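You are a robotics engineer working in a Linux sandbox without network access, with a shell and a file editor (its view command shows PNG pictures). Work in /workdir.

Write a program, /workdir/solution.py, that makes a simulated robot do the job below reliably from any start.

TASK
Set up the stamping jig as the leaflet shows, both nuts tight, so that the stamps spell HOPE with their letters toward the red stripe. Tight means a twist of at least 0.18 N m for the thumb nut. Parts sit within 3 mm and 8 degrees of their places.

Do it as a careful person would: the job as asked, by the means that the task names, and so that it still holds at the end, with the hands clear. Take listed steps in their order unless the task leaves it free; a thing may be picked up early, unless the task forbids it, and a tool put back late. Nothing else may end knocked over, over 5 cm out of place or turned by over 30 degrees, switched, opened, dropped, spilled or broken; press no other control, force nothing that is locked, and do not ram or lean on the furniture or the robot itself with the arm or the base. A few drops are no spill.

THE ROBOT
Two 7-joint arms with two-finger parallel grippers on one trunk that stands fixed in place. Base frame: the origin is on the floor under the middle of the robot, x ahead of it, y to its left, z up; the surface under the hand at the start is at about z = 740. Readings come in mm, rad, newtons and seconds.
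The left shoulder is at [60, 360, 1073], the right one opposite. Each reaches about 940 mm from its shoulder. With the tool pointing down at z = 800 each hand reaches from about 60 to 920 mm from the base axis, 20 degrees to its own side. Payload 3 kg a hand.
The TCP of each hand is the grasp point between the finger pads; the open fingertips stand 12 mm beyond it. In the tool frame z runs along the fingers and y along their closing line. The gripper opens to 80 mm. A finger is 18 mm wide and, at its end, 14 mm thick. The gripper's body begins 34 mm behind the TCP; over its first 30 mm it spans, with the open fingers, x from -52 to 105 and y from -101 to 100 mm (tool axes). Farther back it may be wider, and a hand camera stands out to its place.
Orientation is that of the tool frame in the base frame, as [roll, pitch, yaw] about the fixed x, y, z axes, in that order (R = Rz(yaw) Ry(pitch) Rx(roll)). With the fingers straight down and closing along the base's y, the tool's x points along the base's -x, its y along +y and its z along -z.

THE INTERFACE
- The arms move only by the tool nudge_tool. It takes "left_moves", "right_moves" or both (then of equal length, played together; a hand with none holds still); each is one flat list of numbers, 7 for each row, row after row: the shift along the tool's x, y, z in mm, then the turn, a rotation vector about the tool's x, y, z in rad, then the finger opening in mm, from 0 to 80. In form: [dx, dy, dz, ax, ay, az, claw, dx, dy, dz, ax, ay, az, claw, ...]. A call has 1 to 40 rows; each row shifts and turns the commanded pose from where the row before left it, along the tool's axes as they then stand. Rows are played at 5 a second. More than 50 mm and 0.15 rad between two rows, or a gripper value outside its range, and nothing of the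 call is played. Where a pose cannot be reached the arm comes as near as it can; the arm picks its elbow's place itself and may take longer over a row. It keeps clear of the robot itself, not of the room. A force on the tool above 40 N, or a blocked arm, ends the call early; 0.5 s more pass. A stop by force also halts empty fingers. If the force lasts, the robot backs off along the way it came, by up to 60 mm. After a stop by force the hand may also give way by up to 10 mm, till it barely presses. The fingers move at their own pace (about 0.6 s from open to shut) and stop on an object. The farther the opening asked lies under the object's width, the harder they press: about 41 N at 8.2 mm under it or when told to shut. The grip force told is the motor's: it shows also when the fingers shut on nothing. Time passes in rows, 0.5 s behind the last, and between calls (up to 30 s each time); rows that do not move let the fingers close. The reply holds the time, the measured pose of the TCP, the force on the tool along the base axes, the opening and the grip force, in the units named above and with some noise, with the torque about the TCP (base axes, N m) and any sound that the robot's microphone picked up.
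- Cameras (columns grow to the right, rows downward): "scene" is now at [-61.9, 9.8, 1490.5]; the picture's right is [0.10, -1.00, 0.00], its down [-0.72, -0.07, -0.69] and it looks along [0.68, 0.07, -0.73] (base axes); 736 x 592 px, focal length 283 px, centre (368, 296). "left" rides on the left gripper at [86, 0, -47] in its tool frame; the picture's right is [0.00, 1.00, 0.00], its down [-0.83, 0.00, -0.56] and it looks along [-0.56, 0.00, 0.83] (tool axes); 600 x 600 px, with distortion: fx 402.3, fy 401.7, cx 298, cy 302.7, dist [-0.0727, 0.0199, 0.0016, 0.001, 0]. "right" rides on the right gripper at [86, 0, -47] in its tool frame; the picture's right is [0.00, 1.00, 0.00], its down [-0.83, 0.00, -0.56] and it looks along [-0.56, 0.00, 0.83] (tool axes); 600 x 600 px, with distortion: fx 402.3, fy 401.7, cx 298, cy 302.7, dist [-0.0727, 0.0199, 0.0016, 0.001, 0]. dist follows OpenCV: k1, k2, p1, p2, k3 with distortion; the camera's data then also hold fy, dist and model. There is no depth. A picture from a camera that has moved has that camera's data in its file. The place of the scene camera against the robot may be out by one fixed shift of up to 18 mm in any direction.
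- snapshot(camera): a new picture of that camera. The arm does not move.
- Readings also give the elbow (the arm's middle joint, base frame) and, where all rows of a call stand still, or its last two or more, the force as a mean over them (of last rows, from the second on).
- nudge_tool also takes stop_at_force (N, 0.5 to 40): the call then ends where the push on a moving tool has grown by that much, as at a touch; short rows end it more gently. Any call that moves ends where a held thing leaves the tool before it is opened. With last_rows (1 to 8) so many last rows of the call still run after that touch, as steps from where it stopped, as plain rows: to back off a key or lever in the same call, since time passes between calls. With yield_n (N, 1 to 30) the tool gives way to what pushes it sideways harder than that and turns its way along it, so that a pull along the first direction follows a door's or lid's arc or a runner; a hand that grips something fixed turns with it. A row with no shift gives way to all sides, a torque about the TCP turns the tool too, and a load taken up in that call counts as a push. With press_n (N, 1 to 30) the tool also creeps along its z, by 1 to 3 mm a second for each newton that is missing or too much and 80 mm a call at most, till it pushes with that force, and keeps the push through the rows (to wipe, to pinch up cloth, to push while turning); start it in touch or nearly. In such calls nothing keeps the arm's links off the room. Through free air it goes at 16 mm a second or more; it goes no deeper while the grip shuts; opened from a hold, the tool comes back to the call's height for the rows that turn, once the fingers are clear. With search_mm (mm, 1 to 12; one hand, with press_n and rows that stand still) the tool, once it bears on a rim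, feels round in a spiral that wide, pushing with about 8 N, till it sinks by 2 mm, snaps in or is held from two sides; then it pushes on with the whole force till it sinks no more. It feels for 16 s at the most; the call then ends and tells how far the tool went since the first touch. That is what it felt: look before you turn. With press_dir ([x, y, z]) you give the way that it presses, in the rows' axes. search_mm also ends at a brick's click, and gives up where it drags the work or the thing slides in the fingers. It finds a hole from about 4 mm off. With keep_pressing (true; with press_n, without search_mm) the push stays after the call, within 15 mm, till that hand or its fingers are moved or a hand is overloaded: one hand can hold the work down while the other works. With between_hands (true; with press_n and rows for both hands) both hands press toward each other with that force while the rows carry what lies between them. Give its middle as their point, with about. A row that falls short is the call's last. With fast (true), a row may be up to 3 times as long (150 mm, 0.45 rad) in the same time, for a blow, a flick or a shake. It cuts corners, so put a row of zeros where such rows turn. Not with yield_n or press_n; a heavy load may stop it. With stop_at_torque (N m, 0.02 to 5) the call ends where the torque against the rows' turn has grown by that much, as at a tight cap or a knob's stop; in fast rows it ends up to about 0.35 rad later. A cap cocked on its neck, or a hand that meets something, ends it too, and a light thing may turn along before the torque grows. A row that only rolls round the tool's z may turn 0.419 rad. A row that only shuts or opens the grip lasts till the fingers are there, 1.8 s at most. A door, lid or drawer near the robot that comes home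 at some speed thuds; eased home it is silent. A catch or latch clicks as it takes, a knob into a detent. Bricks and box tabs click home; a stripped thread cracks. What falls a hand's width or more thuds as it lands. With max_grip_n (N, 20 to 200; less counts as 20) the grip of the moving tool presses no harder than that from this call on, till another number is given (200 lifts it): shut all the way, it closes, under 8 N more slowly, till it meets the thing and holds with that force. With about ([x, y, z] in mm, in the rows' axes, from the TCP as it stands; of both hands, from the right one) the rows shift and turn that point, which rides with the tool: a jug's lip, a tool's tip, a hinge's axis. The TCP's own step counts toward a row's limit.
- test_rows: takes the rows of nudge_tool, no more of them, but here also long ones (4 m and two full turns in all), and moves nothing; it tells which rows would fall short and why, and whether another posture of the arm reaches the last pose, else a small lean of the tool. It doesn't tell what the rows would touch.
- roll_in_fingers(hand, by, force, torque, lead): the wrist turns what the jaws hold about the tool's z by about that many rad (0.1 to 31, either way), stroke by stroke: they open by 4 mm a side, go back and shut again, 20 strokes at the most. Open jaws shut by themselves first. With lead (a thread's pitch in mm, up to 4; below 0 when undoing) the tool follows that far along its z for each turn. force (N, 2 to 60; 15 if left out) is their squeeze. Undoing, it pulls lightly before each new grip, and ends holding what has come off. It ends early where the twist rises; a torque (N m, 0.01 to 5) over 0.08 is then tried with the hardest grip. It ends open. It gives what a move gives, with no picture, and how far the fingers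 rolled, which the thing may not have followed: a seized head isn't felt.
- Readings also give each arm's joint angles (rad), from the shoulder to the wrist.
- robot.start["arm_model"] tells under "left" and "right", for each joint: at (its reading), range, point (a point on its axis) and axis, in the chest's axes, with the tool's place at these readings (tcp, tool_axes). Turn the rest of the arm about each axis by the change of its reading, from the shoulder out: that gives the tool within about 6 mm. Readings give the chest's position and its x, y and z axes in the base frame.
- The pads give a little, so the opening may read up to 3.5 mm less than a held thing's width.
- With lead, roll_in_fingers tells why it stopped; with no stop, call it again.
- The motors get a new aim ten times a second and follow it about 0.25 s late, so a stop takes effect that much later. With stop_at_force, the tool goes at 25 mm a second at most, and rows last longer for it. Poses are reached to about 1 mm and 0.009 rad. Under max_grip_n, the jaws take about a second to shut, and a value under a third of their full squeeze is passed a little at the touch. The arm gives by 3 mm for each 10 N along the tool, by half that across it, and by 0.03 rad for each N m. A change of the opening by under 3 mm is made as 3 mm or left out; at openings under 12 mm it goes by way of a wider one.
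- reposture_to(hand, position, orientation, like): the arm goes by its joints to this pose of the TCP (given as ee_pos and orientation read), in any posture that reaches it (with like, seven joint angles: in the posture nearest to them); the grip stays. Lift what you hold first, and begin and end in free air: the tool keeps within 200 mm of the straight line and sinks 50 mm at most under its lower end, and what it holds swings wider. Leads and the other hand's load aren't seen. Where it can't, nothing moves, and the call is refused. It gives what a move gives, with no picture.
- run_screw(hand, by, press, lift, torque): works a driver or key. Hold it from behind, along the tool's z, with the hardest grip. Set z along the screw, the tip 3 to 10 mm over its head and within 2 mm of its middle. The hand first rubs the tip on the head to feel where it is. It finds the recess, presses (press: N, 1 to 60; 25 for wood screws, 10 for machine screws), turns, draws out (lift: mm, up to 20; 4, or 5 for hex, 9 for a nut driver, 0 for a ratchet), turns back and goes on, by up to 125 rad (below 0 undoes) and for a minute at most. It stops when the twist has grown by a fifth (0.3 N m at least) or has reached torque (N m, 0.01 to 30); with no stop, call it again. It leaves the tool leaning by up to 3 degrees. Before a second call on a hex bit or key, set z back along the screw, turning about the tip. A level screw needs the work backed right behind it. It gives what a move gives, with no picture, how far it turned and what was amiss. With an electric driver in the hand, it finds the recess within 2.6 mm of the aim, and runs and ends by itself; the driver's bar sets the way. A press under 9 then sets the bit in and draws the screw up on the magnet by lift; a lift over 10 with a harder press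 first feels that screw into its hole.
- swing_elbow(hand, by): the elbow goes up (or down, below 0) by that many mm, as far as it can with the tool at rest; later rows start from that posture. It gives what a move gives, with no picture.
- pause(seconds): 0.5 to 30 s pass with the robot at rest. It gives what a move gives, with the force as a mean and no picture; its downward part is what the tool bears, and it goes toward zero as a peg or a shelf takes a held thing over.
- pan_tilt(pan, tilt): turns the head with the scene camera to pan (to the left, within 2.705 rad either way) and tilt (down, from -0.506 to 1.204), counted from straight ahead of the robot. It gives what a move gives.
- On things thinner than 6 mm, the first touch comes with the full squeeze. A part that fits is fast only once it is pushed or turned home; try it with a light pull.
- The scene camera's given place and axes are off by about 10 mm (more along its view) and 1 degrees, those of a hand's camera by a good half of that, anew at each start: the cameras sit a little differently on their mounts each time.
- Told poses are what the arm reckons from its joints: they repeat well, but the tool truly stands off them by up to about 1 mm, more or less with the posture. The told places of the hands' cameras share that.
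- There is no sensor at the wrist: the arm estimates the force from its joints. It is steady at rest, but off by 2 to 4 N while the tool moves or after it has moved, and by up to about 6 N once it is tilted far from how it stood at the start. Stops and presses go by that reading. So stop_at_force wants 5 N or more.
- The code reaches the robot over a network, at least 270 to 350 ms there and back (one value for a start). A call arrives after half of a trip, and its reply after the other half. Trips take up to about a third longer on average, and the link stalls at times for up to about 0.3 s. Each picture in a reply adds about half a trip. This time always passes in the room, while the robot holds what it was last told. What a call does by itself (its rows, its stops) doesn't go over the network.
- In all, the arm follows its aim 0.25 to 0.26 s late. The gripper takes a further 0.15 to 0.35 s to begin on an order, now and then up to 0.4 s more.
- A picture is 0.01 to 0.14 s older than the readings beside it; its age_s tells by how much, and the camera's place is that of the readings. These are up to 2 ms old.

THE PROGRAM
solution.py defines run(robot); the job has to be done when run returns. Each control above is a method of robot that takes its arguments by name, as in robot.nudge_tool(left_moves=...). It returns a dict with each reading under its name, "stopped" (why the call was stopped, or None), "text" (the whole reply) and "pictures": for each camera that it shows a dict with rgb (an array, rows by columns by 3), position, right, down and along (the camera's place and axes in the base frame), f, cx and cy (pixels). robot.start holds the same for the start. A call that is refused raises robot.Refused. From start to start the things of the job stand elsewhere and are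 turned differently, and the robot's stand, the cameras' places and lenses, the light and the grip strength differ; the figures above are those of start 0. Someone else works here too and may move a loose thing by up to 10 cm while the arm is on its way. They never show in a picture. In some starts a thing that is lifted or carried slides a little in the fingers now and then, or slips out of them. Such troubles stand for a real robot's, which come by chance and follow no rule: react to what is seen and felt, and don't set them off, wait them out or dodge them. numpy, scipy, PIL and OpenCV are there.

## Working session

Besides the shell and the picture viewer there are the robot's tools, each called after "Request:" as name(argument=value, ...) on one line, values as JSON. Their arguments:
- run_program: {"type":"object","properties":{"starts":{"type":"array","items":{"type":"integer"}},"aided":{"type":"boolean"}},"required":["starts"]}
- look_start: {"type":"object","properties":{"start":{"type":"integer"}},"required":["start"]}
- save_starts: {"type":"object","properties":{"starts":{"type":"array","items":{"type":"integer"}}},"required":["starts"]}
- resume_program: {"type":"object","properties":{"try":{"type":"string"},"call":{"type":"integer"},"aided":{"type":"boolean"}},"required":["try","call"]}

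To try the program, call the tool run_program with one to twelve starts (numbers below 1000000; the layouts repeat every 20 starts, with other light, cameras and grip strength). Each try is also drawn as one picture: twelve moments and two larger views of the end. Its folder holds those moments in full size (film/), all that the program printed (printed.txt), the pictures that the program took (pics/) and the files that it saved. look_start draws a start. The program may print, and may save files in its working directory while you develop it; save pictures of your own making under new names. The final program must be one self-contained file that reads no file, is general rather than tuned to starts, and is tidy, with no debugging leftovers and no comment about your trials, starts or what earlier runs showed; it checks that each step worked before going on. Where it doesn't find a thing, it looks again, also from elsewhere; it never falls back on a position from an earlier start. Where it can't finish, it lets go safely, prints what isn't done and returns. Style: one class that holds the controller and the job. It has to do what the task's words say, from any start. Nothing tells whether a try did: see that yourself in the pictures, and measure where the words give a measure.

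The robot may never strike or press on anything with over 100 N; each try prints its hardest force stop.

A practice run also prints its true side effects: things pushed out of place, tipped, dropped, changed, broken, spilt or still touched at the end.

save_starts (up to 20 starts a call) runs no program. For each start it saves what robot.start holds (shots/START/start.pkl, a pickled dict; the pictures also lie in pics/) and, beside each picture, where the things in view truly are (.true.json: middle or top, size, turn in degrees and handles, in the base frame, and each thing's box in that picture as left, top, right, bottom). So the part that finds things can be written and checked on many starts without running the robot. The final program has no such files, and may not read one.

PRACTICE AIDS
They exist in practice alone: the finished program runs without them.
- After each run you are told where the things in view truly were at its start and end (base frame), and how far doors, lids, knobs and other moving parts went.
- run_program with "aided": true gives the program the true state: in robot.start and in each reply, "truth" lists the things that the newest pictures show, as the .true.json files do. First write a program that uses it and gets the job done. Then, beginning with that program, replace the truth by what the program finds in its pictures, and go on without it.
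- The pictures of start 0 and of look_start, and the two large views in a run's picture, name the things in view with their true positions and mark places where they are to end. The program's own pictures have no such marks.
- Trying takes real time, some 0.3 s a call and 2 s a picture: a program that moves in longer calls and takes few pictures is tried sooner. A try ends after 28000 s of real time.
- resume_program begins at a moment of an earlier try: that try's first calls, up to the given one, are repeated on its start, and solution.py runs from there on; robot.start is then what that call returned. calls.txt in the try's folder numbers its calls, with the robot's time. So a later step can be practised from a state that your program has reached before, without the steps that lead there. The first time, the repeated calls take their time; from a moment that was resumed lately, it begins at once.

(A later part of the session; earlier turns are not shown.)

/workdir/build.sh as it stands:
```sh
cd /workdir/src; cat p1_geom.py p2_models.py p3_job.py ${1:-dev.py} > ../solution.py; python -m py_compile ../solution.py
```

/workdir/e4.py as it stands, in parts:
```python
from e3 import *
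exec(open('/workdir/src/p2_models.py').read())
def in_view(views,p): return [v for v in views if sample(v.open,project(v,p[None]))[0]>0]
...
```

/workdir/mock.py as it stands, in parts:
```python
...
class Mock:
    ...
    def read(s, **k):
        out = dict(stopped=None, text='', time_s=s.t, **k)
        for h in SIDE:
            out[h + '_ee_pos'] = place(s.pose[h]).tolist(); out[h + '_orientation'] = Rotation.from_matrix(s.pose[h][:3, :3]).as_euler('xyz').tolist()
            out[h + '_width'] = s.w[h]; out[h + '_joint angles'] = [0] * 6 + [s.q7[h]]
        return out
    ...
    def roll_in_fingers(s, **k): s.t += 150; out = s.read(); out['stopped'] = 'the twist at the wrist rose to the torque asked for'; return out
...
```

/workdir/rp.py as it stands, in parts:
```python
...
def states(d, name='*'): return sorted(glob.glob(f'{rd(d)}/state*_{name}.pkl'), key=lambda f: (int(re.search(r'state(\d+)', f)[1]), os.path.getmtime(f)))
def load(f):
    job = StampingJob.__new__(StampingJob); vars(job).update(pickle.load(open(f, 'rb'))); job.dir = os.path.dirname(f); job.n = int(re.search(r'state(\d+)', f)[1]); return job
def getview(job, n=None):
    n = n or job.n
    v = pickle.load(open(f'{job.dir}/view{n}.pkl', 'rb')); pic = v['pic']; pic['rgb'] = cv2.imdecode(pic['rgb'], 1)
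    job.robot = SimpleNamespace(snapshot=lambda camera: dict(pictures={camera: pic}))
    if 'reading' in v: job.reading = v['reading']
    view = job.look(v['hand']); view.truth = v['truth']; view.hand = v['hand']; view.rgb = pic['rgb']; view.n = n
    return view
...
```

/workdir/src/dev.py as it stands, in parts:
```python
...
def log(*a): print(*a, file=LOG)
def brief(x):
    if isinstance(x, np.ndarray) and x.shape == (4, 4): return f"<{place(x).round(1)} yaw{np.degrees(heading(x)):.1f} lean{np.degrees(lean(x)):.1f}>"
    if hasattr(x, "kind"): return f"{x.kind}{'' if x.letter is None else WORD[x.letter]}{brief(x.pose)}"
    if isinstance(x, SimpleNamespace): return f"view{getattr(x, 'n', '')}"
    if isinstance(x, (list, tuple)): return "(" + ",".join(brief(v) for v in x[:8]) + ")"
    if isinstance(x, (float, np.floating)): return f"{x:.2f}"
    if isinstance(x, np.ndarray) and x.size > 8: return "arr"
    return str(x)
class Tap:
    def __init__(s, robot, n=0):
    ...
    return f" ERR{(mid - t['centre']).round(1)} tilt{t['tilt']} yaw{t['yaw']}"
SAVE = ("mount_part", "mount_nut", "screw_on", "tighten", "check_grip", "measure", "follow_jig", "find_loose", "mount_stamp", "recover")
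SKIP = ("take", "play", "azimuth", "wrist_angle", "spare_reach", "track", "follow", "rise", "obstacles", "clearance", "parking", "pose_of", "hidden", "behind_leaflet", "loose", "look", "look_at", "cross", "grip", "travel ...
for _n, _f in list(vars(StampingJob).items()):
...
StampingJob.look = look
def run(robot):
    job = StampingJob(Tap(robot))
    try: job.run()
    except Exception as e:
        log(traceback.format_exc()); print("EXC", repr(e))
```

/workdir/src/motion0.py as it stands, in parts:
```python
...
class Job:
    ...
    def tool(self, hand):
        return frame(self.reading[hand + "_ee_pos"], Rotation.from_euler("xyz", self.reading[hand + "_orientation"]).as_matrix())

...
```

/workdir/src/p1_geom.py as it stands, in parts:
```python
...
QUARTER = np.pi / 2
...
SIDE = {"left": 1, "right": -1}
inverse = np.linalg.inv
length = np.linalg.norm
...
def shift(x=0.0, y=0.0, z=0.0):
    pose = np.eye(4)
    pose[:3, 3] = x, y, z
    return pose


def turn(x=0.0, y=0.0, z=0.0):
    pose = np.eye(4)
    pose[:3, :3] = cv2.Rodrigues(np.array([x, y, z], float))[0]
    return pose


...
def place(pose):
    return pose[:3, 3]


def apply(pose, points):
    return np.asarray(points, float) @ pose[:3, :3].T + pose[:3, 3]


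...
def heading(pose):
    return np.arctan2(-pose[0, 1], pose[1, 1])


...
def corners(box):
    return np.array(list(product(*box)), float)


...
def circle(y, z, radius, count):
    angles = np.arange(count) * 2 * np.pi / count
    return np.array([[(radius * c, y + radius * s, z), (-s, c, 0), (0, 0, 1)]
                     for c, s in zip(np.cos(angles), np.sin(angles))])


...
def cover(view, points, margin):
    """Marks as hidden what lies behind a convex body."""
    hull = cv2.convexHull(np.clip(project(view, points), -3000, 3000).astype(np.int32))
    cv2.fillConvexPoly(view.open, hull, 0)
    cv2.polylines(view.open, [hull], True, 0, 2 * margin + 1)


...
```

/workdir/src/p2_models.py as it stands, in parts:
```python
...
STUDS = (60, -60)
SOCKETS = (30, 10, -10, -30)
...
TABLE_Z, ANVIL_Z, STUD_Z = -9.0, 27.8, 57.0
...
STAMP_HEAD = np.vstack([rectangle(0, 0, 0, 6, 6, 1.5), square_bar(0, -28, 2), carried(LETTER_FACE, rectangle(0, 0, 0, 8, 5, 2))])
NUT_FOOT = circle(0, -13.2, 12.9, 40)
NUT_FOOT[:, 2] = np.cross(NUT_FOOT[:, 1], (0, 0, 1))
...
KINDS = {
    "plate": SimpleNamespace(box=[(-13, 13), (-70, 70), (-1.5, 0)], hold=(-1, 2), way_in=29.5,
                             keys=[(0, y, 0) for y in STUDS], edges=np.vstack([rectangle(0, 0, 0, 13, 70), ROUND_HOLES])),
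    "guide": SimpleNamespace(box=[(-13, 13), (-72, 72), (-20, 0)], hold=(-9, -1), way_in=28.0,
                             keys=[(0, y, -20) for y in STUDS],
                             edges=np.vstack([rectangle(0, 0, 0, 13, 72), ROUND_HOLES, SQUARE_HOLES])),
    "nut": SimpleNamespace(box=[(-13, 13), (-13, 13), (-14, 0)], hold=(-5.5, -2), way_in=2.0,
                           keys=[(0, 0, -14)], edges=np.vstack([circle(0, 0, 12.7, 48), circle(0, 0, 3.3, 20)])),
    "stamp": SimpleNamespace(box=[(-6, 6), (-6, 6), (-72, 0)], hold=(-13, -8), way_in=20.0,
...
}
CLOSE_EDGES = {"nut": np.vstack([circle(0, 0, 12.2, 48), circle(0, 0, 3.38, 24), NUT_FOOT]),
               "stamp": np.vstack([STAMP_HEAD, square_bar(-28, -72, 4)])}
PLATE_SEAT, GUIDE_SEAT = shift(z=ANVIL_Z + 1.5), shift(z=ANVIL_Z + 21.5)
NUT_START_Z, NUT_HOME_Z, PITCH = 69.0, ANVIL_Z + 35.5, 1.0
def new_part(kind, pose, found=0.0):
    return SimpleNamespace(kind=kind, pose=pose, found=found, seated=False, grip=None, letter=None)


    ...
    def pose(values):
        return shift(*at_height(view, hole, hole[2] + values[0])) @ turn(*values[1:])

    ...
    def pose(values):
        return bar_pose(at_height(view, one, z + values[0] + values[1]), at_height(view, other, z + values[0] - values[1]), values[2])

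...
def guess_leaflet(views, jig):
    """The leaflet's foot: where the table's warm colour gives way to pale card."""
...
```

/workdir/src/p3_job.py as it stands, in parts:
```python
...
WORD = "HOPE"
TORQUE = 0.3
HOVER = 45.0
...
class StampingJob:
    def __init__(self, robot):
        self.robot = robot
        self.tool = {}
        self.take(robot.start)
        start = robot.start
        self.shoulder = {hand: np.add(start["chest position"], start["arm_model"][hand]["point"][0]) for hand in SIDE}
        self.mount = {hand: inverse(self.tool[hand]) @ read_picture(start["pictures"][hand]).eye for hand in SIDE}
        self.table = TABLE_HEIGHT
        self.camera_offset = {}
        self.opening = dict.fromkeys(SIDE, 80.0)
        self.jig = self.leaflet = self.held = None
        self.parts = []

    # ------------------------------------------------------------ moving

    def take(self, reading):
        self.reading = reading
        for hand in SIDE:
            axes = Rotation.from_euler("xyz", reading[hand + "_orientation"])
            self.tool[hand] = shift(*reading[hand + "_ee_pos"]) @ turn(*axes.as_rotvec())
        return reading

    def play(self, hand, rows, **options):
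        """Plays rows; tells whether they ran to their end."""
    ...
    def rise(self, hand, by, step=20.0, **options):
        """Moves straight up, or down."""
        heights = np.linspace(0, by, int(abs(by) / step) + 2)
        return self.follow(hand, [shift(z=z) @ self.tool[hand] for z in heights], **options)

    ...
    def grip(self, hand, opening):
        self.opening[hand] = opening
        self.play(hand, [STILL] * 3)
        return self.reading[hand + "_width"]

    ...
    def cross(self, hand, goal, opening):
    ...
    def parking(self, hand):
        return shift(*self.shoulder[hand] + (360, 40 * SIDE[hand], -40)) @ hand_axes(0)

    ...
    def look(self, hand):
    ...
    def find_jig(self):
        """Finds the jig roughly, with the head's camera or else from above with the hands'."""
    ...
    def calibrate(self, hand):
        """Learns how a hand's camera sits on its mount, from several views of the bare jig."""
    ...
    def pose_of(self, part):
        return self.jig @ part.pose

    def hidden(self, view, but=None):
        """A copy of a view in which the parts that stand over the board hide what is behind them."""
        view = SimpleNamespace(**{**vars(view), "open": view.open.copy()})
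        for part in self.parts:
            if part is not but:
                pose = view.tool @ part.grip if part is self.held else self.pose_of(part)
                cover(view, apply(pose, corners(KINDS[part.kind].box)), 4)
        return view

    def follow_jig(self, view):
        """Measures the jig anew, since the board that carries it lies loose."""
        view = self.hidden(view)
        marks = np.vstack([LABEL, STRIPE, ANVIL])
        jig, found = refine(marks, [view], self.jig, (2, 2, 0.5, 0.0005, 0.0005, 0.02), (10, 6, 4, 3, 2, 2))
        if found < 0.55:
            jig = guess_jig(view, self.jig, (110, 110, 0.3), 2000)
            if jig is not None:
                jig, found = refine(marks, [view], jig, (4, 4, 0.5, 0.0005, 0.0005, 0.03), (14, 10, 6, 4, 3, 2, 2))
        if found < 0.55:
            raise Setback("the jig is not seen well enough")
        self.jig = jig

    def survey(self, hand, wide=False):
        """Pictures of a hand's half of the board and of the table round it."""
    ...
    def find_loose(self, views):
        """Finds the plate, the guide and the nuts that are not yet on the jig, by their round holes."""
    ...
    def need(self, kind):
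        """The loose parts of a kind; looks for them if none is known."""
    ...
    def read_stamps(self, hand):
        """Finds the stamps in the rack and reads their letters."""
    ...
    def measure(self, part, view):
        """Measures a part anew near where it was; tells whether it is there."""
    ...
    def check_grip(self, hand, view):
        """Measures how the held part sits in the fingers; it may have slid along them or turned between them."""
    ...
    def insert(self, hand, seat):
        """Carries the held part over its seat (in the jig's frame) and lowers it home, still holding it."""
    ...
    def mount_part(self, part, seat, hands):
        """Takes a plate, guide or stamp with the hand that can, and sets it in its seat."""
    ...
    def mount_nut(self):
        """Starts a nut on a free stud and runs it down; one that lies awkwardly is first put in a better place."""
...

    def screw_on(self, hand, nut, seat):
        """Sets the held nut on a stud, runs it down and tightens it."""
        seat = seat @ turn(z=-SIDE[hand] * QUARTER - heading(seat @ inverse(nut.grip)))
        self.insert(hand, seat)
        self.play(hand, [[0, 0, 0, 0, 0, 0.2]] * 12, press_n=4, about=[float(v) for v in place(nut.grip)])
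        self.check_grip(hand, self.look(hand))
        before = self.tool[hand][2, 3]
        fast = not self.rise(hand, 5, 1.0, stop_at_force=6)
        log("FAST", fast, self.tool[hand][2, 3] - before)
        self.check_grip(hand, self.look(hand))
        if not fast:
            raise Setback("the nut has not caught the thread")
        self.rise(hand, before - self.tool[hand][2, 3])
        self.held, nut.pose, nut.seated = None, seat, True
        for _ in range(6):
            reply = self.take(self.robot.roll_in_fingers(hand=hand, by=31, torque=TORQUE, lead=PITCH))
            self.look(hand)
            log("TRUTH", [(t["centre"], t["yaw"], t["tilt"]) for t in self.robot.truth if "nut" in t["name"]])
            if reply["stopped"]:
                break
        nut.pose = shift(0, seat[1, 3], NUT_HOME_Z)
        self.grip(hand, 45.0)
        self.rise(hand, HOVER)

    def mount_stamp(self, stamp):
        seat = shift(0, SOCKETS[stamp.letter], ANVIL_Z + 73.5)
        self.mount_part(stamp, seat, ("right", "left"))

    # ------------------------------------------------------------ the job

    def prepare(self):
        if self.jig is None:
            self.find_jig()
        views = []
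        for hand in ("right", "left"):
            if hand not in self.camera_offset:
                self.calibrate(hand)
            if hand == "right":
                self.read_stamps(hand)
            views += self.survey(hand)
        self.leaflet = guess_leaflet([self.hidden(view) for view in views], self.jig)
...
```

View /workdir/v/a.png

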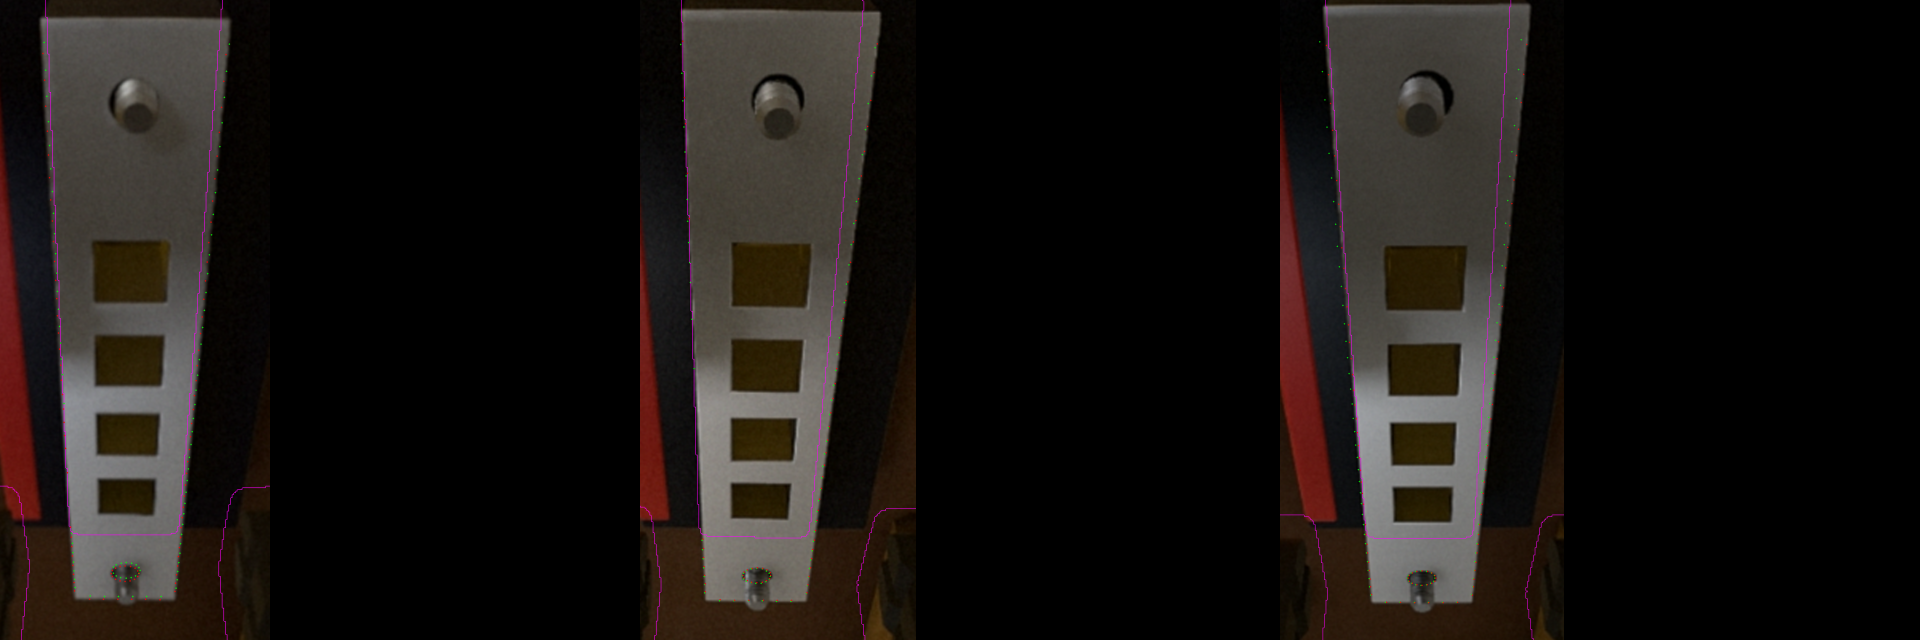

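```bash
cd /workdir && python - <<'E'
p='src/p2_models.py'; s=open(p).read()
s=s.replace('edges=np.vstack([circle(0, 0, 12.7, 48), circle(0, 0, 3.3, 20)])),','edges=np.vstack([circle(0, -0.8, 12.85, 48), NUT_HOLE, NUT_FOOT])),')
s=s.replace('NUT_FOOT = circle(0, -13.2, 12.9, 40)','NUT_HOLE, NUT_FOOT = circle(0, 0, 3.38, 24), circle(0, -13.2, 12.85, 32)').replace('circle(0, 0, 3.38, 24), NUT_FOOT]),','NUT_HOLE, NUT_FOOT]),')
open(p,'w').write(s)
p='src/p3_job.py'; s=open(p).read()
a=s.index('    def hidden('); b=s.index('    def follow_jig')
s=s[:a]+'''    def hidden(self, view, subject=None):
        """A copy of a view in which the parts hide what lies behind them: the board, or else a given part."""
        def ranges(part):
            points = apply(view.tool @ part.grip if part is self.held else self.pose_of(part), corners(KINDS[part.kind].box))
            return points, points[:, 2].max(), length(points - place(view.eye), axis=1)

        view = SimpleNamespace(**{**vars(view), "open": view.open.copy()})
        _, level, far = (None, -np.inf, np.inf) if subject is None else ranges(subject)
        for part in self.parts:
            points, top, near = ranges(part)
            if part is not subject and top > level - 3 and near.min() < np.max(far):
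                cover(view, points, 4)
        return view

'''+s[b:]
open(p,'w').write(s)
E
cat > t6.py <<'E'
from rp import *
for d in ['012_start1','012_start6','012_start7']:
    for f in states(d,'measure'):
        job=load(f); v=getview(job)
        P=min(job.parts,key=lambda p:length(place(job.pose_of(p))-place(v.tool)+(0,0,45)))
        if P.kind=='stamp' or v.hand=='right' and P.kind!='nut': continue
        ok=job.measure(P,v); mid=apply(job.pose_of(P),(0,0,KINDS[P.kind].box[2][0]/2))
        t=min([t for t in v.truth if P.kind in t['name']],key=lambda t:length(mid-t['centre']))
        print(d,job.n,P.kind,ok,(mid-t['centre']).round(1))
E
python t6.py; cat e3.py | head -40
```

```text
012_start1 43 plate True [ 0.2 -0.  -1. ]
012_start1 61 plate True [ 0.7 -0.1 -0.8]
012_start1 64 guide True [ 0.2  0.  -0.4]
012_start1 89 guide True [-0.2 -1.   0.1]
012_start1 94 nut True [-0.4  0.9 -0.6]
012_start6 43 plate True [-0.1  1.1 -0.5]
012_start6 67 plate True [ 0.4  0.9 -0.2]
012_start6 70 guide True [-0.3  0.9 -0.3]
012_start6 87 guide True [0.1 0.6 0.5]
012_start6 92 nut True [-0.4  0.2 -0.4]
012_start7 43 plate True [-0.1  0.8 -0.7]
012_start7 68 plate True [-0.2  0.7 -0.5]
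012_start7 71 guide True [-0.   0.8 -0.3]
012_start7 93 guide True [0.8 0.8 0.1]
012_start7 98 nut True [-0.1  0.   0. ]
from e2 import *
CAL=pickle.load(open('/workdir/cal.pkl','rb'))
def vw(s,n): r=rec(s,n); return mkview(r,CAL[s,r['hand']][0],8)
def tposes(s,key):
    return [np.array(t['centre'],float) for t in truth(s) if key in t['name']]
def ruler(im,sc):
    im=np.ascontiguousarray((255*(im[:,:,::-1]/255)**.65).astype(np.uint8))
    h,w=im.shape[:2]
    for k in range(0,h,sc*2): cv2.line(im,(0,k),(10 if k%(10*sc)==0 else 4,k),(0,255,0))
    for k in range(0,w,sc*2): cv2.line(im,(k,0),(k,10 if k%(10*sc)==0 else 4),(0,255,0))
    return im
if __name__=='__main__':
  ims=[]
  for s in (2,14,17):
    v=vw(s,names(s,'right_stamp*a')[0]); off=place(CAL[s,'right'][1])-np.r_[tposes(s,'stamping jig')[0][:2] if 0 else [t for t in truth(s) if t['name']=='stamping jig'][0]['centre'][:2],749]
    c=tposes(s,'green')[0]+off
    P=shift(c[0]-6,c[1]+60,821+off[2])@turn(y=QUARTER)
    p,col,seen=plan_view(v,P,(-10,60),(-80,80),1/8); ims.append(ruler(col[:,::-1],8))
  mont(ims,1,'v/a.png')
```

```bash
cd /workdir && python - <<'E'
p='src/p3_job.py'; s=open(p).read()
a=s.index('    def screw_on(')
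s=s[:a]+'''    def screw_on(self, hand, nut, seat):
        """Sets the held nut on a stud and turns it until the thread holds it."""
        seat = seat @ turn(z=-SIDE[hand] * QUARTER - heading(seat @ inverse(nut.grip)))
        self.insert(hand, seat)
        self.play(hand, [[0, 0, 0, 0, 0, 0.2]] * 12, press_n=4, about=[float(nut.grip[0, 3]), 0.0, 0.0])
        self.check_grip(hand, self.look(hand))
        before = self.tool[hand][2, 3]
        fast = not self.rise(hand, 5, 1.0, stop_at_force=6)
        log("FAST", fast, self.tool[hand][2, 3] - before)
        self.check_grip(hand, self.look(hand))
        self.rise(hand, before - self.tool[hand][2, 3])
        self.held, nut.pose, nut.seated = None, seat, True
        self.tighten(hand, nut)

    def tighten(self, hand, nut):
        for _ in range(6):
            reply = self.take(self.robot.roll_in_fingers(hand=hand, by=31, torque=TORQUE, lead=PITCH))
            self.look(hand)
            log("TRUTH", [(t["centre"], t["yaw"], t["tilt"]) for t in self.robot.truth if "nut" in t["name"]])
            if reply["stopped"]:
                break
        nut.pose, nut.tight = shift(0, nut.pose[1, 3], NUT_HOME_Z), True
        self.grip(hand, 45.0)
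        self.rise(hand, HOVER)

    def mount_stamp(self, stamp):
        seat = shift(0, SOCKETS[stamp.letter], ANVIL_Z + 73.5)
        self.mount_part(stamp, seat, ("right", "left"))

    # ------------------------------------------------------------ the job

    def prepare(self):
        if self.jig is None:
            self.find_jig()
        views = []
        for hand in ("right", "left"):
            if hand not in self.camera_offset:
                self.calibrate(hand)
            if hand == "right":
                self.read_stamps(hand)
            views += self.survey(hand)
        self.leaflet = guess_leaflet([self.hidden(view) for view in views], self.jig)
        self.find_loose(views)
        self.prepared = True

    def seated(self, kind):
        return [part for part in self.parts if part.kind == kind and part.seated]

    def step(self):
        """Does the next thing that is not done; tells whether there was one."""
        if self.held:
            raise RuntimeError("held")
        elif not self.prepared:
            self.prepare()
        elif not self.seated("plate"):
            self.mount_part(self.need("plate")[0], PLATE_SEAT, ("left", "right"))
        elif not self.seated("guide"):
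            self.mount_part(self.need("guide")[0], GUIDE_SEAT, ("left", "right"))
        elif len(self.seated("nut")) < len(STUDS):
            self.mount_nut()
        elif len(self.seated("stamp")) < len(WORD):
            self.mount_stamp(min(self.need("stamp"), key=lambda stamp: stamp.letter))
        else:
            return False
        return True

    def run(self):
        setbacks = 0
        while setbacks < 5:
            try:
                if not self.step():
                    break
            except Setback as why:
                print(why)
                setbacks += 1
        for hand in SIDE:
            self.cross(hand, self.parking(hand), 80.0)


TABLE_HEIGHT = 740.0
'''
s=s.replace('''        self.parts = []

''','''        self.parts = []
        self.prepared = False

''',1)
open(p,'w').write(s)
p='src/p2_models.py'; s=open(p).read()
s=s.replace('seated=False, grip','seated=False, tight=False, grip')
open(p,'w').write(s)
p='src/dev.py'; s=open(p).read()
s=s.replace('''def run(robot):
    job = StampingJob(Tap(robot))
    try: job.run()''','''RESUME = None
def run(robot):
    try:
        if "arm_model" in robot.start: StampingJob(Tap(robot)).run()
        else:
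            job = StampingJob.__new__(StampingJob); vars(job).update(pickle.load(open(RESUME[0], "rb")))
            job.robot = Tap(robot, int(RESUME[0].split("state")[1].split("_")[0]))
            exec(RESUME[1])''')
s=s.replace('SAVE = ("mount_part"','SAVE = ("step", "insert", "mount_part"').replace('"travel", "run")','"travel", "run", "seated", "forget")')
s=s.replace('''return str(x)
''','''return str(x).replace("\\n", "")
''')
open(p,'w').write(s)
E
cat > lg.sh <<'E'
# compact log: lg.sh run [from-regex] [to-regex]
sed -n "/${2:-.}/,/${3:-ZZZZ}/p" /workdir/runs/$1/log.txt | grep -v "^ *> \(check_grip\|follow_jig\|settle\|lower_to\|measure\|plan_grasp\|step\|release\|need\)" | sed 's/  */ /g; s/ nudge//; s/ rows/ r/; s/cpu[0-9.]*//; s/{.stopped in row.*//; s/, /,/g; s/: the force on the tool changed by as.*/ TOUCH/; s/stopped in row/row/; s/ (\(left\|right\) hand)//; s/{.stop_at_force.: 6}/saf/; s/ lean0.0//g; s/ yaw-\?0.0>/>/g' | grep -v "^ \?< \(settle\|release\|pick\|insert\|step\|mount_[a-z]*\) *\(True\)\? *$" | cut -c1-${W:-180}
E
sh build.sh
```

```text
(no output)
```

Request:
run_program(starts=[1,3,6,7], aided=true)

```text
start 1: the program ran to its end; ended at 645 s after 133 calls; force stops 0; side effects: none; picture: runs/013_start1/film.png
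truly, at the start (base frame, mm): brass name plate middle [562.0, 240.0, 760.0], turned -90.0 degrees; stamp guide middle [632.0, 240.0, 759.0], turned -90.0 degrees; blue letter stamp middle [652.0, -155.0, 785.0], turned -90.0 degrees; yellow letter stamp middle [652.0, -75.0, 785.0], turned -90.0 degrees; green letter stamp middle [652.0, -195.0, 785.0], turned -90.0 degrees; orange letter stamp middle [652.0, -115.0, 785.0], turned -90.0 degrees; thumb nut middle [696.0, -147.0, 756.0], turned 71.0 degrees; thumb nut middle [599.0, -166.0, 756.0], turned 28.0 degrees; stamping jig middle [587.0, 50.0, 777.0], turned -90.0 degrees; stamping jig leaflet middle [862.0, 46.0, 873.0], turned -89.0 degrees; brown job board middle [617.0, 50.0, 755.0], turned -90.0 degrees
truly, at the end (base frame, mm): brass name plate middle [588.0, 49.0, 778.0], turned -90.0 degrees; stamp guide middle [587.0, 49.0, 788.0], turned -90.0 degrees; blue letter stamp middle [652.0, -155.0, 785.0], turned -90.0 degrees; yellow letter stamp middle [652.0, -75.0, 785.0], turned -90.0 degrees; green letter stamp middle [652.0, -195.0, 785.0], turned -90.0 degrees; orange letter stamp middle [652.0, -115.0, 785.0], turned -90.0 degrees; thumb nut middle [696.0, -147.0, 756.0], turned 71.0 degrees; thumb nut middle [588.0, -10.0, 805.0], turned -71.0 degrees; stamping jig middle [588.0, 50.0, 777.0], turned -90.0 degrees; brown job board middle [617.0, 50.0, 755.0], turned -90.0 degrees; stamping jig leaflet middle [862.0, 46.0, 873.0], turned -89.0 degrees
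truly, parts that move: teal mailer left inner wall turns from 90 (shut) to 0 (open) degrees: -0 at the start, -0 to -0 on the way, -0 at the end; teal mailer left wall top turns from 90 (shut) to 0 (open) degrees: -0 at the start, -0 to -0 on the way, -0 at the end; teal mailer left outer wall turns from 90 (shut) to 0 (open) degrees: -0 at the start, -0 to -0 on the way, -0 at the end; teal mailer left back ear turns from 90 (shut) to 0 (open) degrees: 0 at the start, 0 to 0 on the way, 0 at the end; teal mailer left front ear turns from 90 (shut) to 0 (open) degrees: -0 at the start, -0 to -0 on the way, -0 at the end; teal mailer left lid wing turns from 90 (shut) to 0 (open) degrees: 0 at the start, 0 to 0 on the way, 0 at the end
no free way for the right hand
no free way for the right hand
no free way for the right hand
no free way for the right hand
no free way for the right hand
EXC Setback('no free way for the right hand')

start 3: the program ran to its end; ended at 803 s after 293 calls; force stops 0; side effects: letter o is still touched; picture: runs/013_start3/film.png
truly, at the start (base frame, mm): brass name plate middle [612.0, 240.0, 760.0], turned -90.0 degrees; stamp guide middle [682.0, 240.0, 759.0], turned -90.0 degrees; blue letter stamp middle [702.0, -155.0, 785.0], turned -90.0 degrees; yellow letter stamp middle [702.0, -75.0, 785.0], turned -90.0 degrees; green letter stamp middle [702.0, -195.0, 785.0], turned -90.0 degrees; orange letter stamp middle [702.0, -115.0, 785.0], turned -90.0 degrees; thumb nut middle [560.0, 175.0, 756.0], turned -107.0 degrees; thumb nut middle [595.0, -137.0, 756.0], turned -144.0 degrees; stamping jig middle [637.0, 50.0, 777.0], turned -90.0 degrees; brown job board middle [667.0, 50.0, 755.0],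 turned -90.0 degrees
truly, at the end (base frame, mm): brass name plate middle [638.0, 49.0, 778.0], turned -90.0 degrees; stamp guide middle [638.0, 49.0, 788.0], turned -90.0 degrees; blue letter stamp middle [638.0, 79.0, 814.0], turned -90.0 degrees; yellow letter stamp middle [640.0, 59.0, 848.0], turned -91.0 degrees; green letter stamp middle [702.0, -195.0, 785.0], turned -90.0 degrees; orange letter stamp middle [702.0, -115.0, 785.0], turned -90.0 degrees; thumb nut middle [638.0, 110.0, 805.0], turned -114.0 degrees; thumb nut middle [638.0, -10.0, 805.0], turned -108.0 degrees; stamping jig middle [638.0, 50.0, 777.0], turned -90.0 degrees; brown job board middle [667.0, 50.0, 755.0], turned -90.0 degrees; stamping jig leaflet middle [914.0, 103.0, 873.0], turned -90.0 degrees
truly, parts that move: teal mailer left inner wall turns from 90 (shut) to 0 (open) degrees: -0 at the start, -0 to -0 on the way, -0 at the end; teal mailer left wall top turns from 90 (shut) to 0 (open) degrees: -0 at the start, -0 to -0 on the way, -0 at the end; teal mailer left outer wall turns from 90 (shut) to 0 (open) degrees: -0 at the start, -0 to -0 on the way, -0 at the end; teal mailer left front ear turns from 90 (shut) to 0 (open) degrees: -0 at the start, -0 to -0 on the way, -0 at the end; teal mailer left back ear turns from 90 (shut) to 0 (open) degrees: 0 at the start, 0 to 0 on the way, 0 at the end; teal mailer left lid wing turns from 90 (shut) to 0 (open) degrees: 0 at the start, 0 to 0 on the way, 0 at the end
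the stamp does not go in
EXC RuntimeError('held')

start 6: the program ran to its end; ended at 139 s after 69 calls; force stops 0; side effects: none; picture: runs/013_start6/film.png
truly, at the start (base frame, mm): brass name plate middle [612.0, 240.0, 760.0], turned -90.0 degrees; stamp guide middle [682.0, 240.0, 759.0], turned -90.0 degrees; blue letter stamp middle [702.0, -155.0, 785.0], turned -90.0 degrees; yellow letter stamp middle [702.0, -75.0, 785.0], turned -90.0 degrees; green letter stamp middle [702.0, -195.0, 785.0], turned -90.0 degrees; orange letter stamp middle [702.0, -115.0, 785.0], turned -90.0 degrees; thumb nut middle [569.0, 133.0, 756.0], turned -175.0 degrees; thumb nut middle [642.0, -224.0, 756.0], turned -127.0 degrees; stamping jig middle [637.0, 50.0, 777.0], turned -90.0 degrees; brown job board middle [667.0, 50.0, 755.0], turned -90.0 degrees; stamping jig leaflet middle [912.0, 170.0, 873.0], turned -84.0 degrees; wax tin middle [612.0, -560.0, 748.0], turned -90.0 degrees
truly, at the end (base frame, mm): brass name plate middle [637.0, 49.0, 778.0], turned -90.0 degrees; stamp guide middle [683.0, 241.0, 759.0], turned -90.0 degrees; blue letter stamp middle [702.0, -155.0, 785.0], turned -90.0 degrees; yellow letter stamp middle [702.0, -75.0, 785.0], turned -90.0 degrees; green letter stamp middle [702.0, -195.0, 785.0], turned -90.0 degrees; orange letter stamp middle [702.0, -115.0, 785.0], turned -90.0 degrees; thumb nut middle [569.0, 133.0, 756.0], turned -175.0 degrees; thumb nut middle [642.0, -224.0, 756.0], turned -127.0 degrees; stamping jig middle [637.0, 50.0, 777.0], turned -90.0 degrees; brown job board middle [667.0, 50.0, 755.0], turned -90.0 degrees; stamping jig leaflet middle [912.0, 170.0, 873.0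], turned -84.0 degrees; pendant box middle [522.0, -560.0, 749.0], turned -86.0 degrees; teal mailer left inner wall middle [432.0, -586.0, 741.0], turned to -0.0 degrees (shut 90.0, open 0.0); teal mailer left wall top middle [432.0, -615.0, 741.0], turned to -0.0 degrees (shut 90.0, open 0.0); wax tin middle [612.0, -560.0, 748.0], turned -90.0 degrees; teal mailer left outer wall middle [432.0, -645.0, 741.0], turned to -0.0 degrees (shut 90.0, open 0.0)
truly, parts that move: teal mailer left inner wall turns from 90 (shut) to 0 (open) degrees: -0 at the start, -0 to -0 on the way, -0 at the end; teal mailer left wall top turns from 90 (shut) to 0 (open) degrees: -0 at the start, -0 to -0 on the way, -0 at the end; teal mailer left outer wall turns from 90 (shut) to 0 (open) degrees: -0 at the start, -0 to -0 on the way, -0 at the end; teal mailer left front ear turns from 90 (shut) to 0 (open) degrees: -0 at the start, -0 to -0 on the way, -0 at the end; teal mailer left back ear turns from 90 (shut) to 0 (open) degrees: 0 at the start, 0 to 0 on the way, 0 at the end; teal mailer left lid wing turns from 90 (shut) to 0 (open) degrees: 0 at the start, 0 to 0 on the way, 0 at the end
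the left hand was stopped on its way
EXC RuntimeError('held')

start 7: the program ran to its end; ended at 969 s after 291 calls; force stops 0; side effects: none; picture: runs/013_start7/film.png
truly, at the start (base frame, mm): brass name plate middle [562.0, 240.0, 760.0], turned -90.0 degrees; stamp guide middle [632.0, 240.0, 759.0], turned -90.0 degrees; blue letter stamp middle [652.0, -155.0, 785.0], turned -90.0 degrees; yellow letter stamp middle [652.0, -75.0, 785.0], turned -90.0 degrees; green letter stamp middle [652.0, -195.0, 785.0], turned -90.0 degrees; orange letter stamp middle [652.0, -115.0, 785.0], turned -90.0 degrees; thumb nut middle [528.0, -107.0, 756.0], turned 142.0 degrees; thumb nut middle [611.0, -189.0, 756.0], turned -31.0 degrees; stamping jig middle [587.0, 50.0, 777.0], turned -90.0 degrees; brown job board middle [617.0, 50.0, 755.0], turned -90.0 degrees; stamping jig leaflet middle [880.0, 119.0, 873.0], turned -81.0 degrees
truly, at the end (base frame, mm): brass name plate middle [585.0, 50.0, 778.0], turned -90.0 degrees; stamp guide middle [586.0, 51.0, 788.0], turned -90.0 degrees; blue letter stamp middle [586.0, 80.0, 814.0], turned -90.0 degrees; yellow letter stamp middle [586.0, 60.0, 814.0], turned -90.0 degrees; green letter stamp middle [652.0, -195.0, 785.0], turned -90.0 degrees; orange letter stamp middle [652.0, -115.0, 785.0], turned -90.0 degrees; thumb nut middle [585.0, 110.0, 805.0], turned 96.0 degrees; thumb nut middle [586.0, -10.0, 805.0], turned -131.0 degrees; pendant box middle [472.0, -560.0, 749.0], turned -86.0 degrees; teal mailer left inner wall middle [382.0, -586.0, 741.0], turned to -0.0 degrees (shut 90.0, open 0.0); wax tin middle [562.0, -560.0, 748.0], turned -90.0 degrees; teal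 mailer left wall top middle [382.0, -615.0, 741.0], turned to -0.0 degrees (shut 90.0, open 0.0); teal mailer left outer wall middle [382.0, -645.0, 741.0], turned to -0.0 degrees (shut 90.0, open 0.0); teal mailer left back ear middle [459.0, -653.0, 741.0], turned to 0.0 degrees (shut 90.0, open 0.0); teal mailer left front ear middle [306.0, -653.0, 741.0], turned to -0.0 degrees (shut 90.0, open 0.0); teal mailer left lid wing middle [537.0, -664.0, 741.0], turned to 0.0 degrees (shut 90.0, open 0.0)
truly, parts that move: teal mailer left inner wall turns from 90 (shut) to 0 (open) degrees: -0 at the start, -0 to -0 on the way, -0 at the end; teal mailer left wall top turns from 90 (shut) to 0 (open) degrees: -0 at the start, -0 to -0 on the way, -0 at the end; teal mailer left outer wall turns from 90 (shut) to 0 (open) degrees: -0 at the start, -0 to -0 on the way, -0 at the end; teal mailer left back ear turns from 90 (shut) to 0 (open) degrees: 0 at the start, 0 to 0 on the way, 0 at the end; teal mailer left front ear turns from 90 (shut) to 0 (open) degrees: -0 at the start, -0 to -0 on the way, -0 at the end; teal mailer left lid wing turns from 90 (shut) to 0 (open) degrees: 0 at the start, 0 to 0 on the way, 0 at the end
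a stamp is not in the rack
a stamp is not in the rack
the nut slipped out of the fingers
the nut is not where it was
the stamp has not stayed in its seat
```

```bash
cd /workdir && sh lg.sh 013_start1 "> screw_on" "no free way" | cut -c1-200; echo ======; sh lg.sh 013_start6 "> pick(left,guide" Traceback | tail -12
```

```text
 > screw_on(right,nut<[ 13.7 -215.3 14.5]>,<[ 0. -60. 69.]>) #105
 > insert(right,<[ 0. -60. 69.] yaw-94.9>) #105
 #106 t211.8 r r15 p[587.3,-12.2,834.6] F[0.8,-0.5,-0.3] T[0.11,-0.12,0.09] w25.0/29.1 q7 -1.073 
 < check_grip grip [-2.12 0.44 3.28] pitch 0.7 roll 0.2 found 0.83 at <[ 0.7 -60.3 83.6] yaw-95.0 lean0.2> ERR[-0.4 -0.5 -0.9] tilt0 yaw-67.0 
 < follow_jig <[586.8 50. 748.2]> 
 #108 t214.0 r r2 p[586.2,-11.6,826.1] F[-0.5,-0.3,-0.1] T[0.16,-0.42,0.08] w25.0/28.9 q7 -1.073 
 #109 t215.3 r r2 p[587.2,-12.6,826.2] F[-1.8,1.1,-0.9] T[-0.09,-0.49,0.07] w25.0/29.1 q7 -1.075 
 #110 t216.7 r r2 p[587.2,-11.4,827.0] F[-1.3,0.7,-1.4] T[-0.1,-0.47,0.13] w25.0/28.9 q7 -1.073 
 #111 t217.9 r r2 p[587.3,-12.4,826.7] F[-0.5,0.7,-1.2] T[-0.02,-0.37,0.12] w25.0/28.8 q7 -1.075 
 #112 t219.8 r r5 saf p[587.0,-12.2,821.2] F[-0.9,-1.8,3.3] T[0.06,-0.15,0.22] w24.7/29.1 q7 -1.07 
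 < lower_to 3.22 
 < check_grip grip [-2.1 0.43 3.55] pitch 1.2 roll 0.2 found 0.82 at <[ 0.4 -60.3 69.3] yaw-95.0 lean0.2> ERR[ 0.2 -0.3 -0.5] tilt0 yaw-69.0 
 #114 t223.8 r r12 {'press_n': 4,'about': [-2.0985244257144724,0.0,0.0]} p[585.7,-8.4,820.7] F[0.8,-0.6,2.5] T[-0.01,-0.03,0.22] w24.7/28.9 q7 1.093 
 < check_grip grip [-2.36 0.42 3.53] pitch 0.0 roll -0.0 found 0.84 at <[ 0.5 -59.5 69.1] yaw127.7 lean0.7> ERR[ 0.3 0.5 -0.7] tilt0 yaw152.0 
 #116 t226.6 r r6 saf p[585.7,-8.4,820.7] F[0.7,-1.4,-0.2] T[-0.02,-0.01,0.26] w24.7/28.3 q7 1.091 row 6 TOUCH
FAST True -0.09398528874430667
 < check_grip grip [-2.28 0.41 3.52] pitch -0.0 roll -0.2 found 0.84 at <[ 0.4 -59.4 69.2] yaw127.8 lean0.6> ERR[ 0.3 0.5 -0.7] tilt0 yaw152.0 
 #118 t228.5 r r1 p[585.7,-8.4,820.7] F[1.2,-1.2,-0.2] T[-0.01,-0.03,0.25] w24.7/28.9 q7 1.091 
 > tighten(right,nut<[ 0. -60. 69.] yaw-94.9>) #118
 #119 t289.8 roll_ r r0 {'hand': 'right','by': 31,'torque': 0.3,'lead': 1.0} p[587.3,-10.3,819.3] F[0.2,-0.9,-1.6] T[-0.05,-0.2,0.23] w38.9/0.0 q7 2.08 {'fingers rolled': 16.581,'s
TRUTH [([696.0,-147.0,756.0],71.0,0),([588.0,-10.0,808.0],-83.0,0)]
 #121 t351.8 roll_ r r0 {'hand': 'right','by': 31,'torque': 0.3,'lead': 1.0} p[587.6,-9.9,817.0] F[1.6,-1.9,0.2] T[0.22,-0.13,0.07] w38.9/0.0 q7 2.072 {'fingers rolled': 15.708,'st
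TRUTH [([696.0,-147.0,756.0],71.0,0),([588.0,-10.0,806.0],97.0,0)]
 #123 t419.9 roll_ r r0 {'hand': 'right','by': 31,'torque': 0.3,'lead': 1.0} p[587.7,-9.9,817.7] F[1.3,-0.4,0.7] T[0.03,-0.13,0.22] w39.1/0.1 q7 2.066 {'fingers rolled': 15.708,'st
TRUTH [([696.0,-147.0,756.0],71.0,0),([588.0,-10.0,805.0],-67.0,0)]
 #125 t488.2 roll_ r r0 {'hand': 'right','by': 31,'torque': 0.3,'lead': 1.0} p[587.7,-10.3,818.4] F[-1.1,-0.2,0.4] T[-0.03,-0.39,0.24] w39.1/0.0 q7 2.07 {'fingers rolled': 15.708,'
TRUTH [([696.0,-147.0,756.0],71.0,0),([588.0,-10.0,805.0],-69.0,0)]
 #127 t558.4 roll_ r r0 {'hand': 'right','by': 31,'torque': 0.3,'lead': 1.0} p[587.6,-10.1,818.9] F[0.6,-1.2,-0.2] T[0.16,-0.08,0.13] w39.1/0.0 q7 2.079 {'fingers rolled': 15.708,'
TRUTH [([696.0,-147.0,756.0],71.0,0),([588.0,-10.0,805.0],-70.0,0)]
 #129 t626.8 roll_ r r0 {'hand': 'right','by': 31,'torque': 0.3,'lead': 1.0} p[587.4,-10.5,818.9] F[-2.8,-1.7,0.8] T[0.24,-0.5,0.2] w39.1/0.1 q7 2.075 {'fingers rolled': 15.708,'st
TRUTH [([696.0,-147.0,756.0],71.0,0),([588.0,-10.0,805.0],-71.0,0)]
 #131 t629.2 r r3 p[587.4,-10.5,819.0] F[-2.8,-1.7,0.8] T[0.24,-0.5,0.21] w45.1/0.1 q7 2.075 
 #132 t630.7 r r3 p[587.4,-9.9,863.7] F[0.9,-1.3,-0.7] T[-0.1,-0.23,0.02] w45.1/0.0 q7 2.075 
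 < tighten 
 < screw_on 
 > mount_nut() #132
 < need (nut<[ 108.8 -195.9 13.3] yaw-0.2>) 
 < plan_grasp (<[-0. 0. 5.] yaw-0.2>,32.00,10.02) 
 > pick(right,nut<[ 108.8 -195.9 13.3]>,<[-0. 0. 5.] yaw-0.2>,32.00) #132
 ! pick: no free way for the right hand
======
 #64 t131.5 l r6 saf p[681.5,241.3,766.8] F[-1.7,3.1,0.5] T[-0.3,-0.21,0.03] w39.8/0.0 q7 -1.009 
 < lower_to 0.00 
 #65 t133.3 l r3 p[681.5,241.0,766.1] F[-1.4,2.9,0.7] T[-0.32,-0.28,0.14] w25.8/35.2 q7 -1.016 
 #66 t135.3 l r6 p[682.0,240.8,791.7] F[-1.2,-0.1,-1.3] T[-0.06,-0.08,-0.03] w25.8/35.2 q7 -1.031 
 #67 t136.6 l r2 p[682.0,241.0,811.9] F[-1.9,2.5,-0.4] T[-0.37,-0.17,0.05] w25.8/35.5 q7 -1.045 
 < check_grip grip [-0.23 0.69 -2.75] pitch -0.3 roll 0.1 found 0.94 at <[ 44.8 190.4 65.5] yaw0.0 lean0.1> ERR[-0.2 1.2 -0.5] tilt0 yaw-90.0 
 > insert(left,<[ 0. 0. 49.3]>) #68
 #69 t139.3 l r8 p[676.5,217.8,835.7] F[0.2,0.5,1.7] T[-0.15,-0.09,0.02] w0.0/27.4 q7 -1.026 row 3: the held thing left the tool; the comman 
 ! insert: the left hand was stopped on its way
 ! mount_part: the left hand was stopped on its way
! step: the left hand was stopped on its way
Traceback (most recent call last):
```

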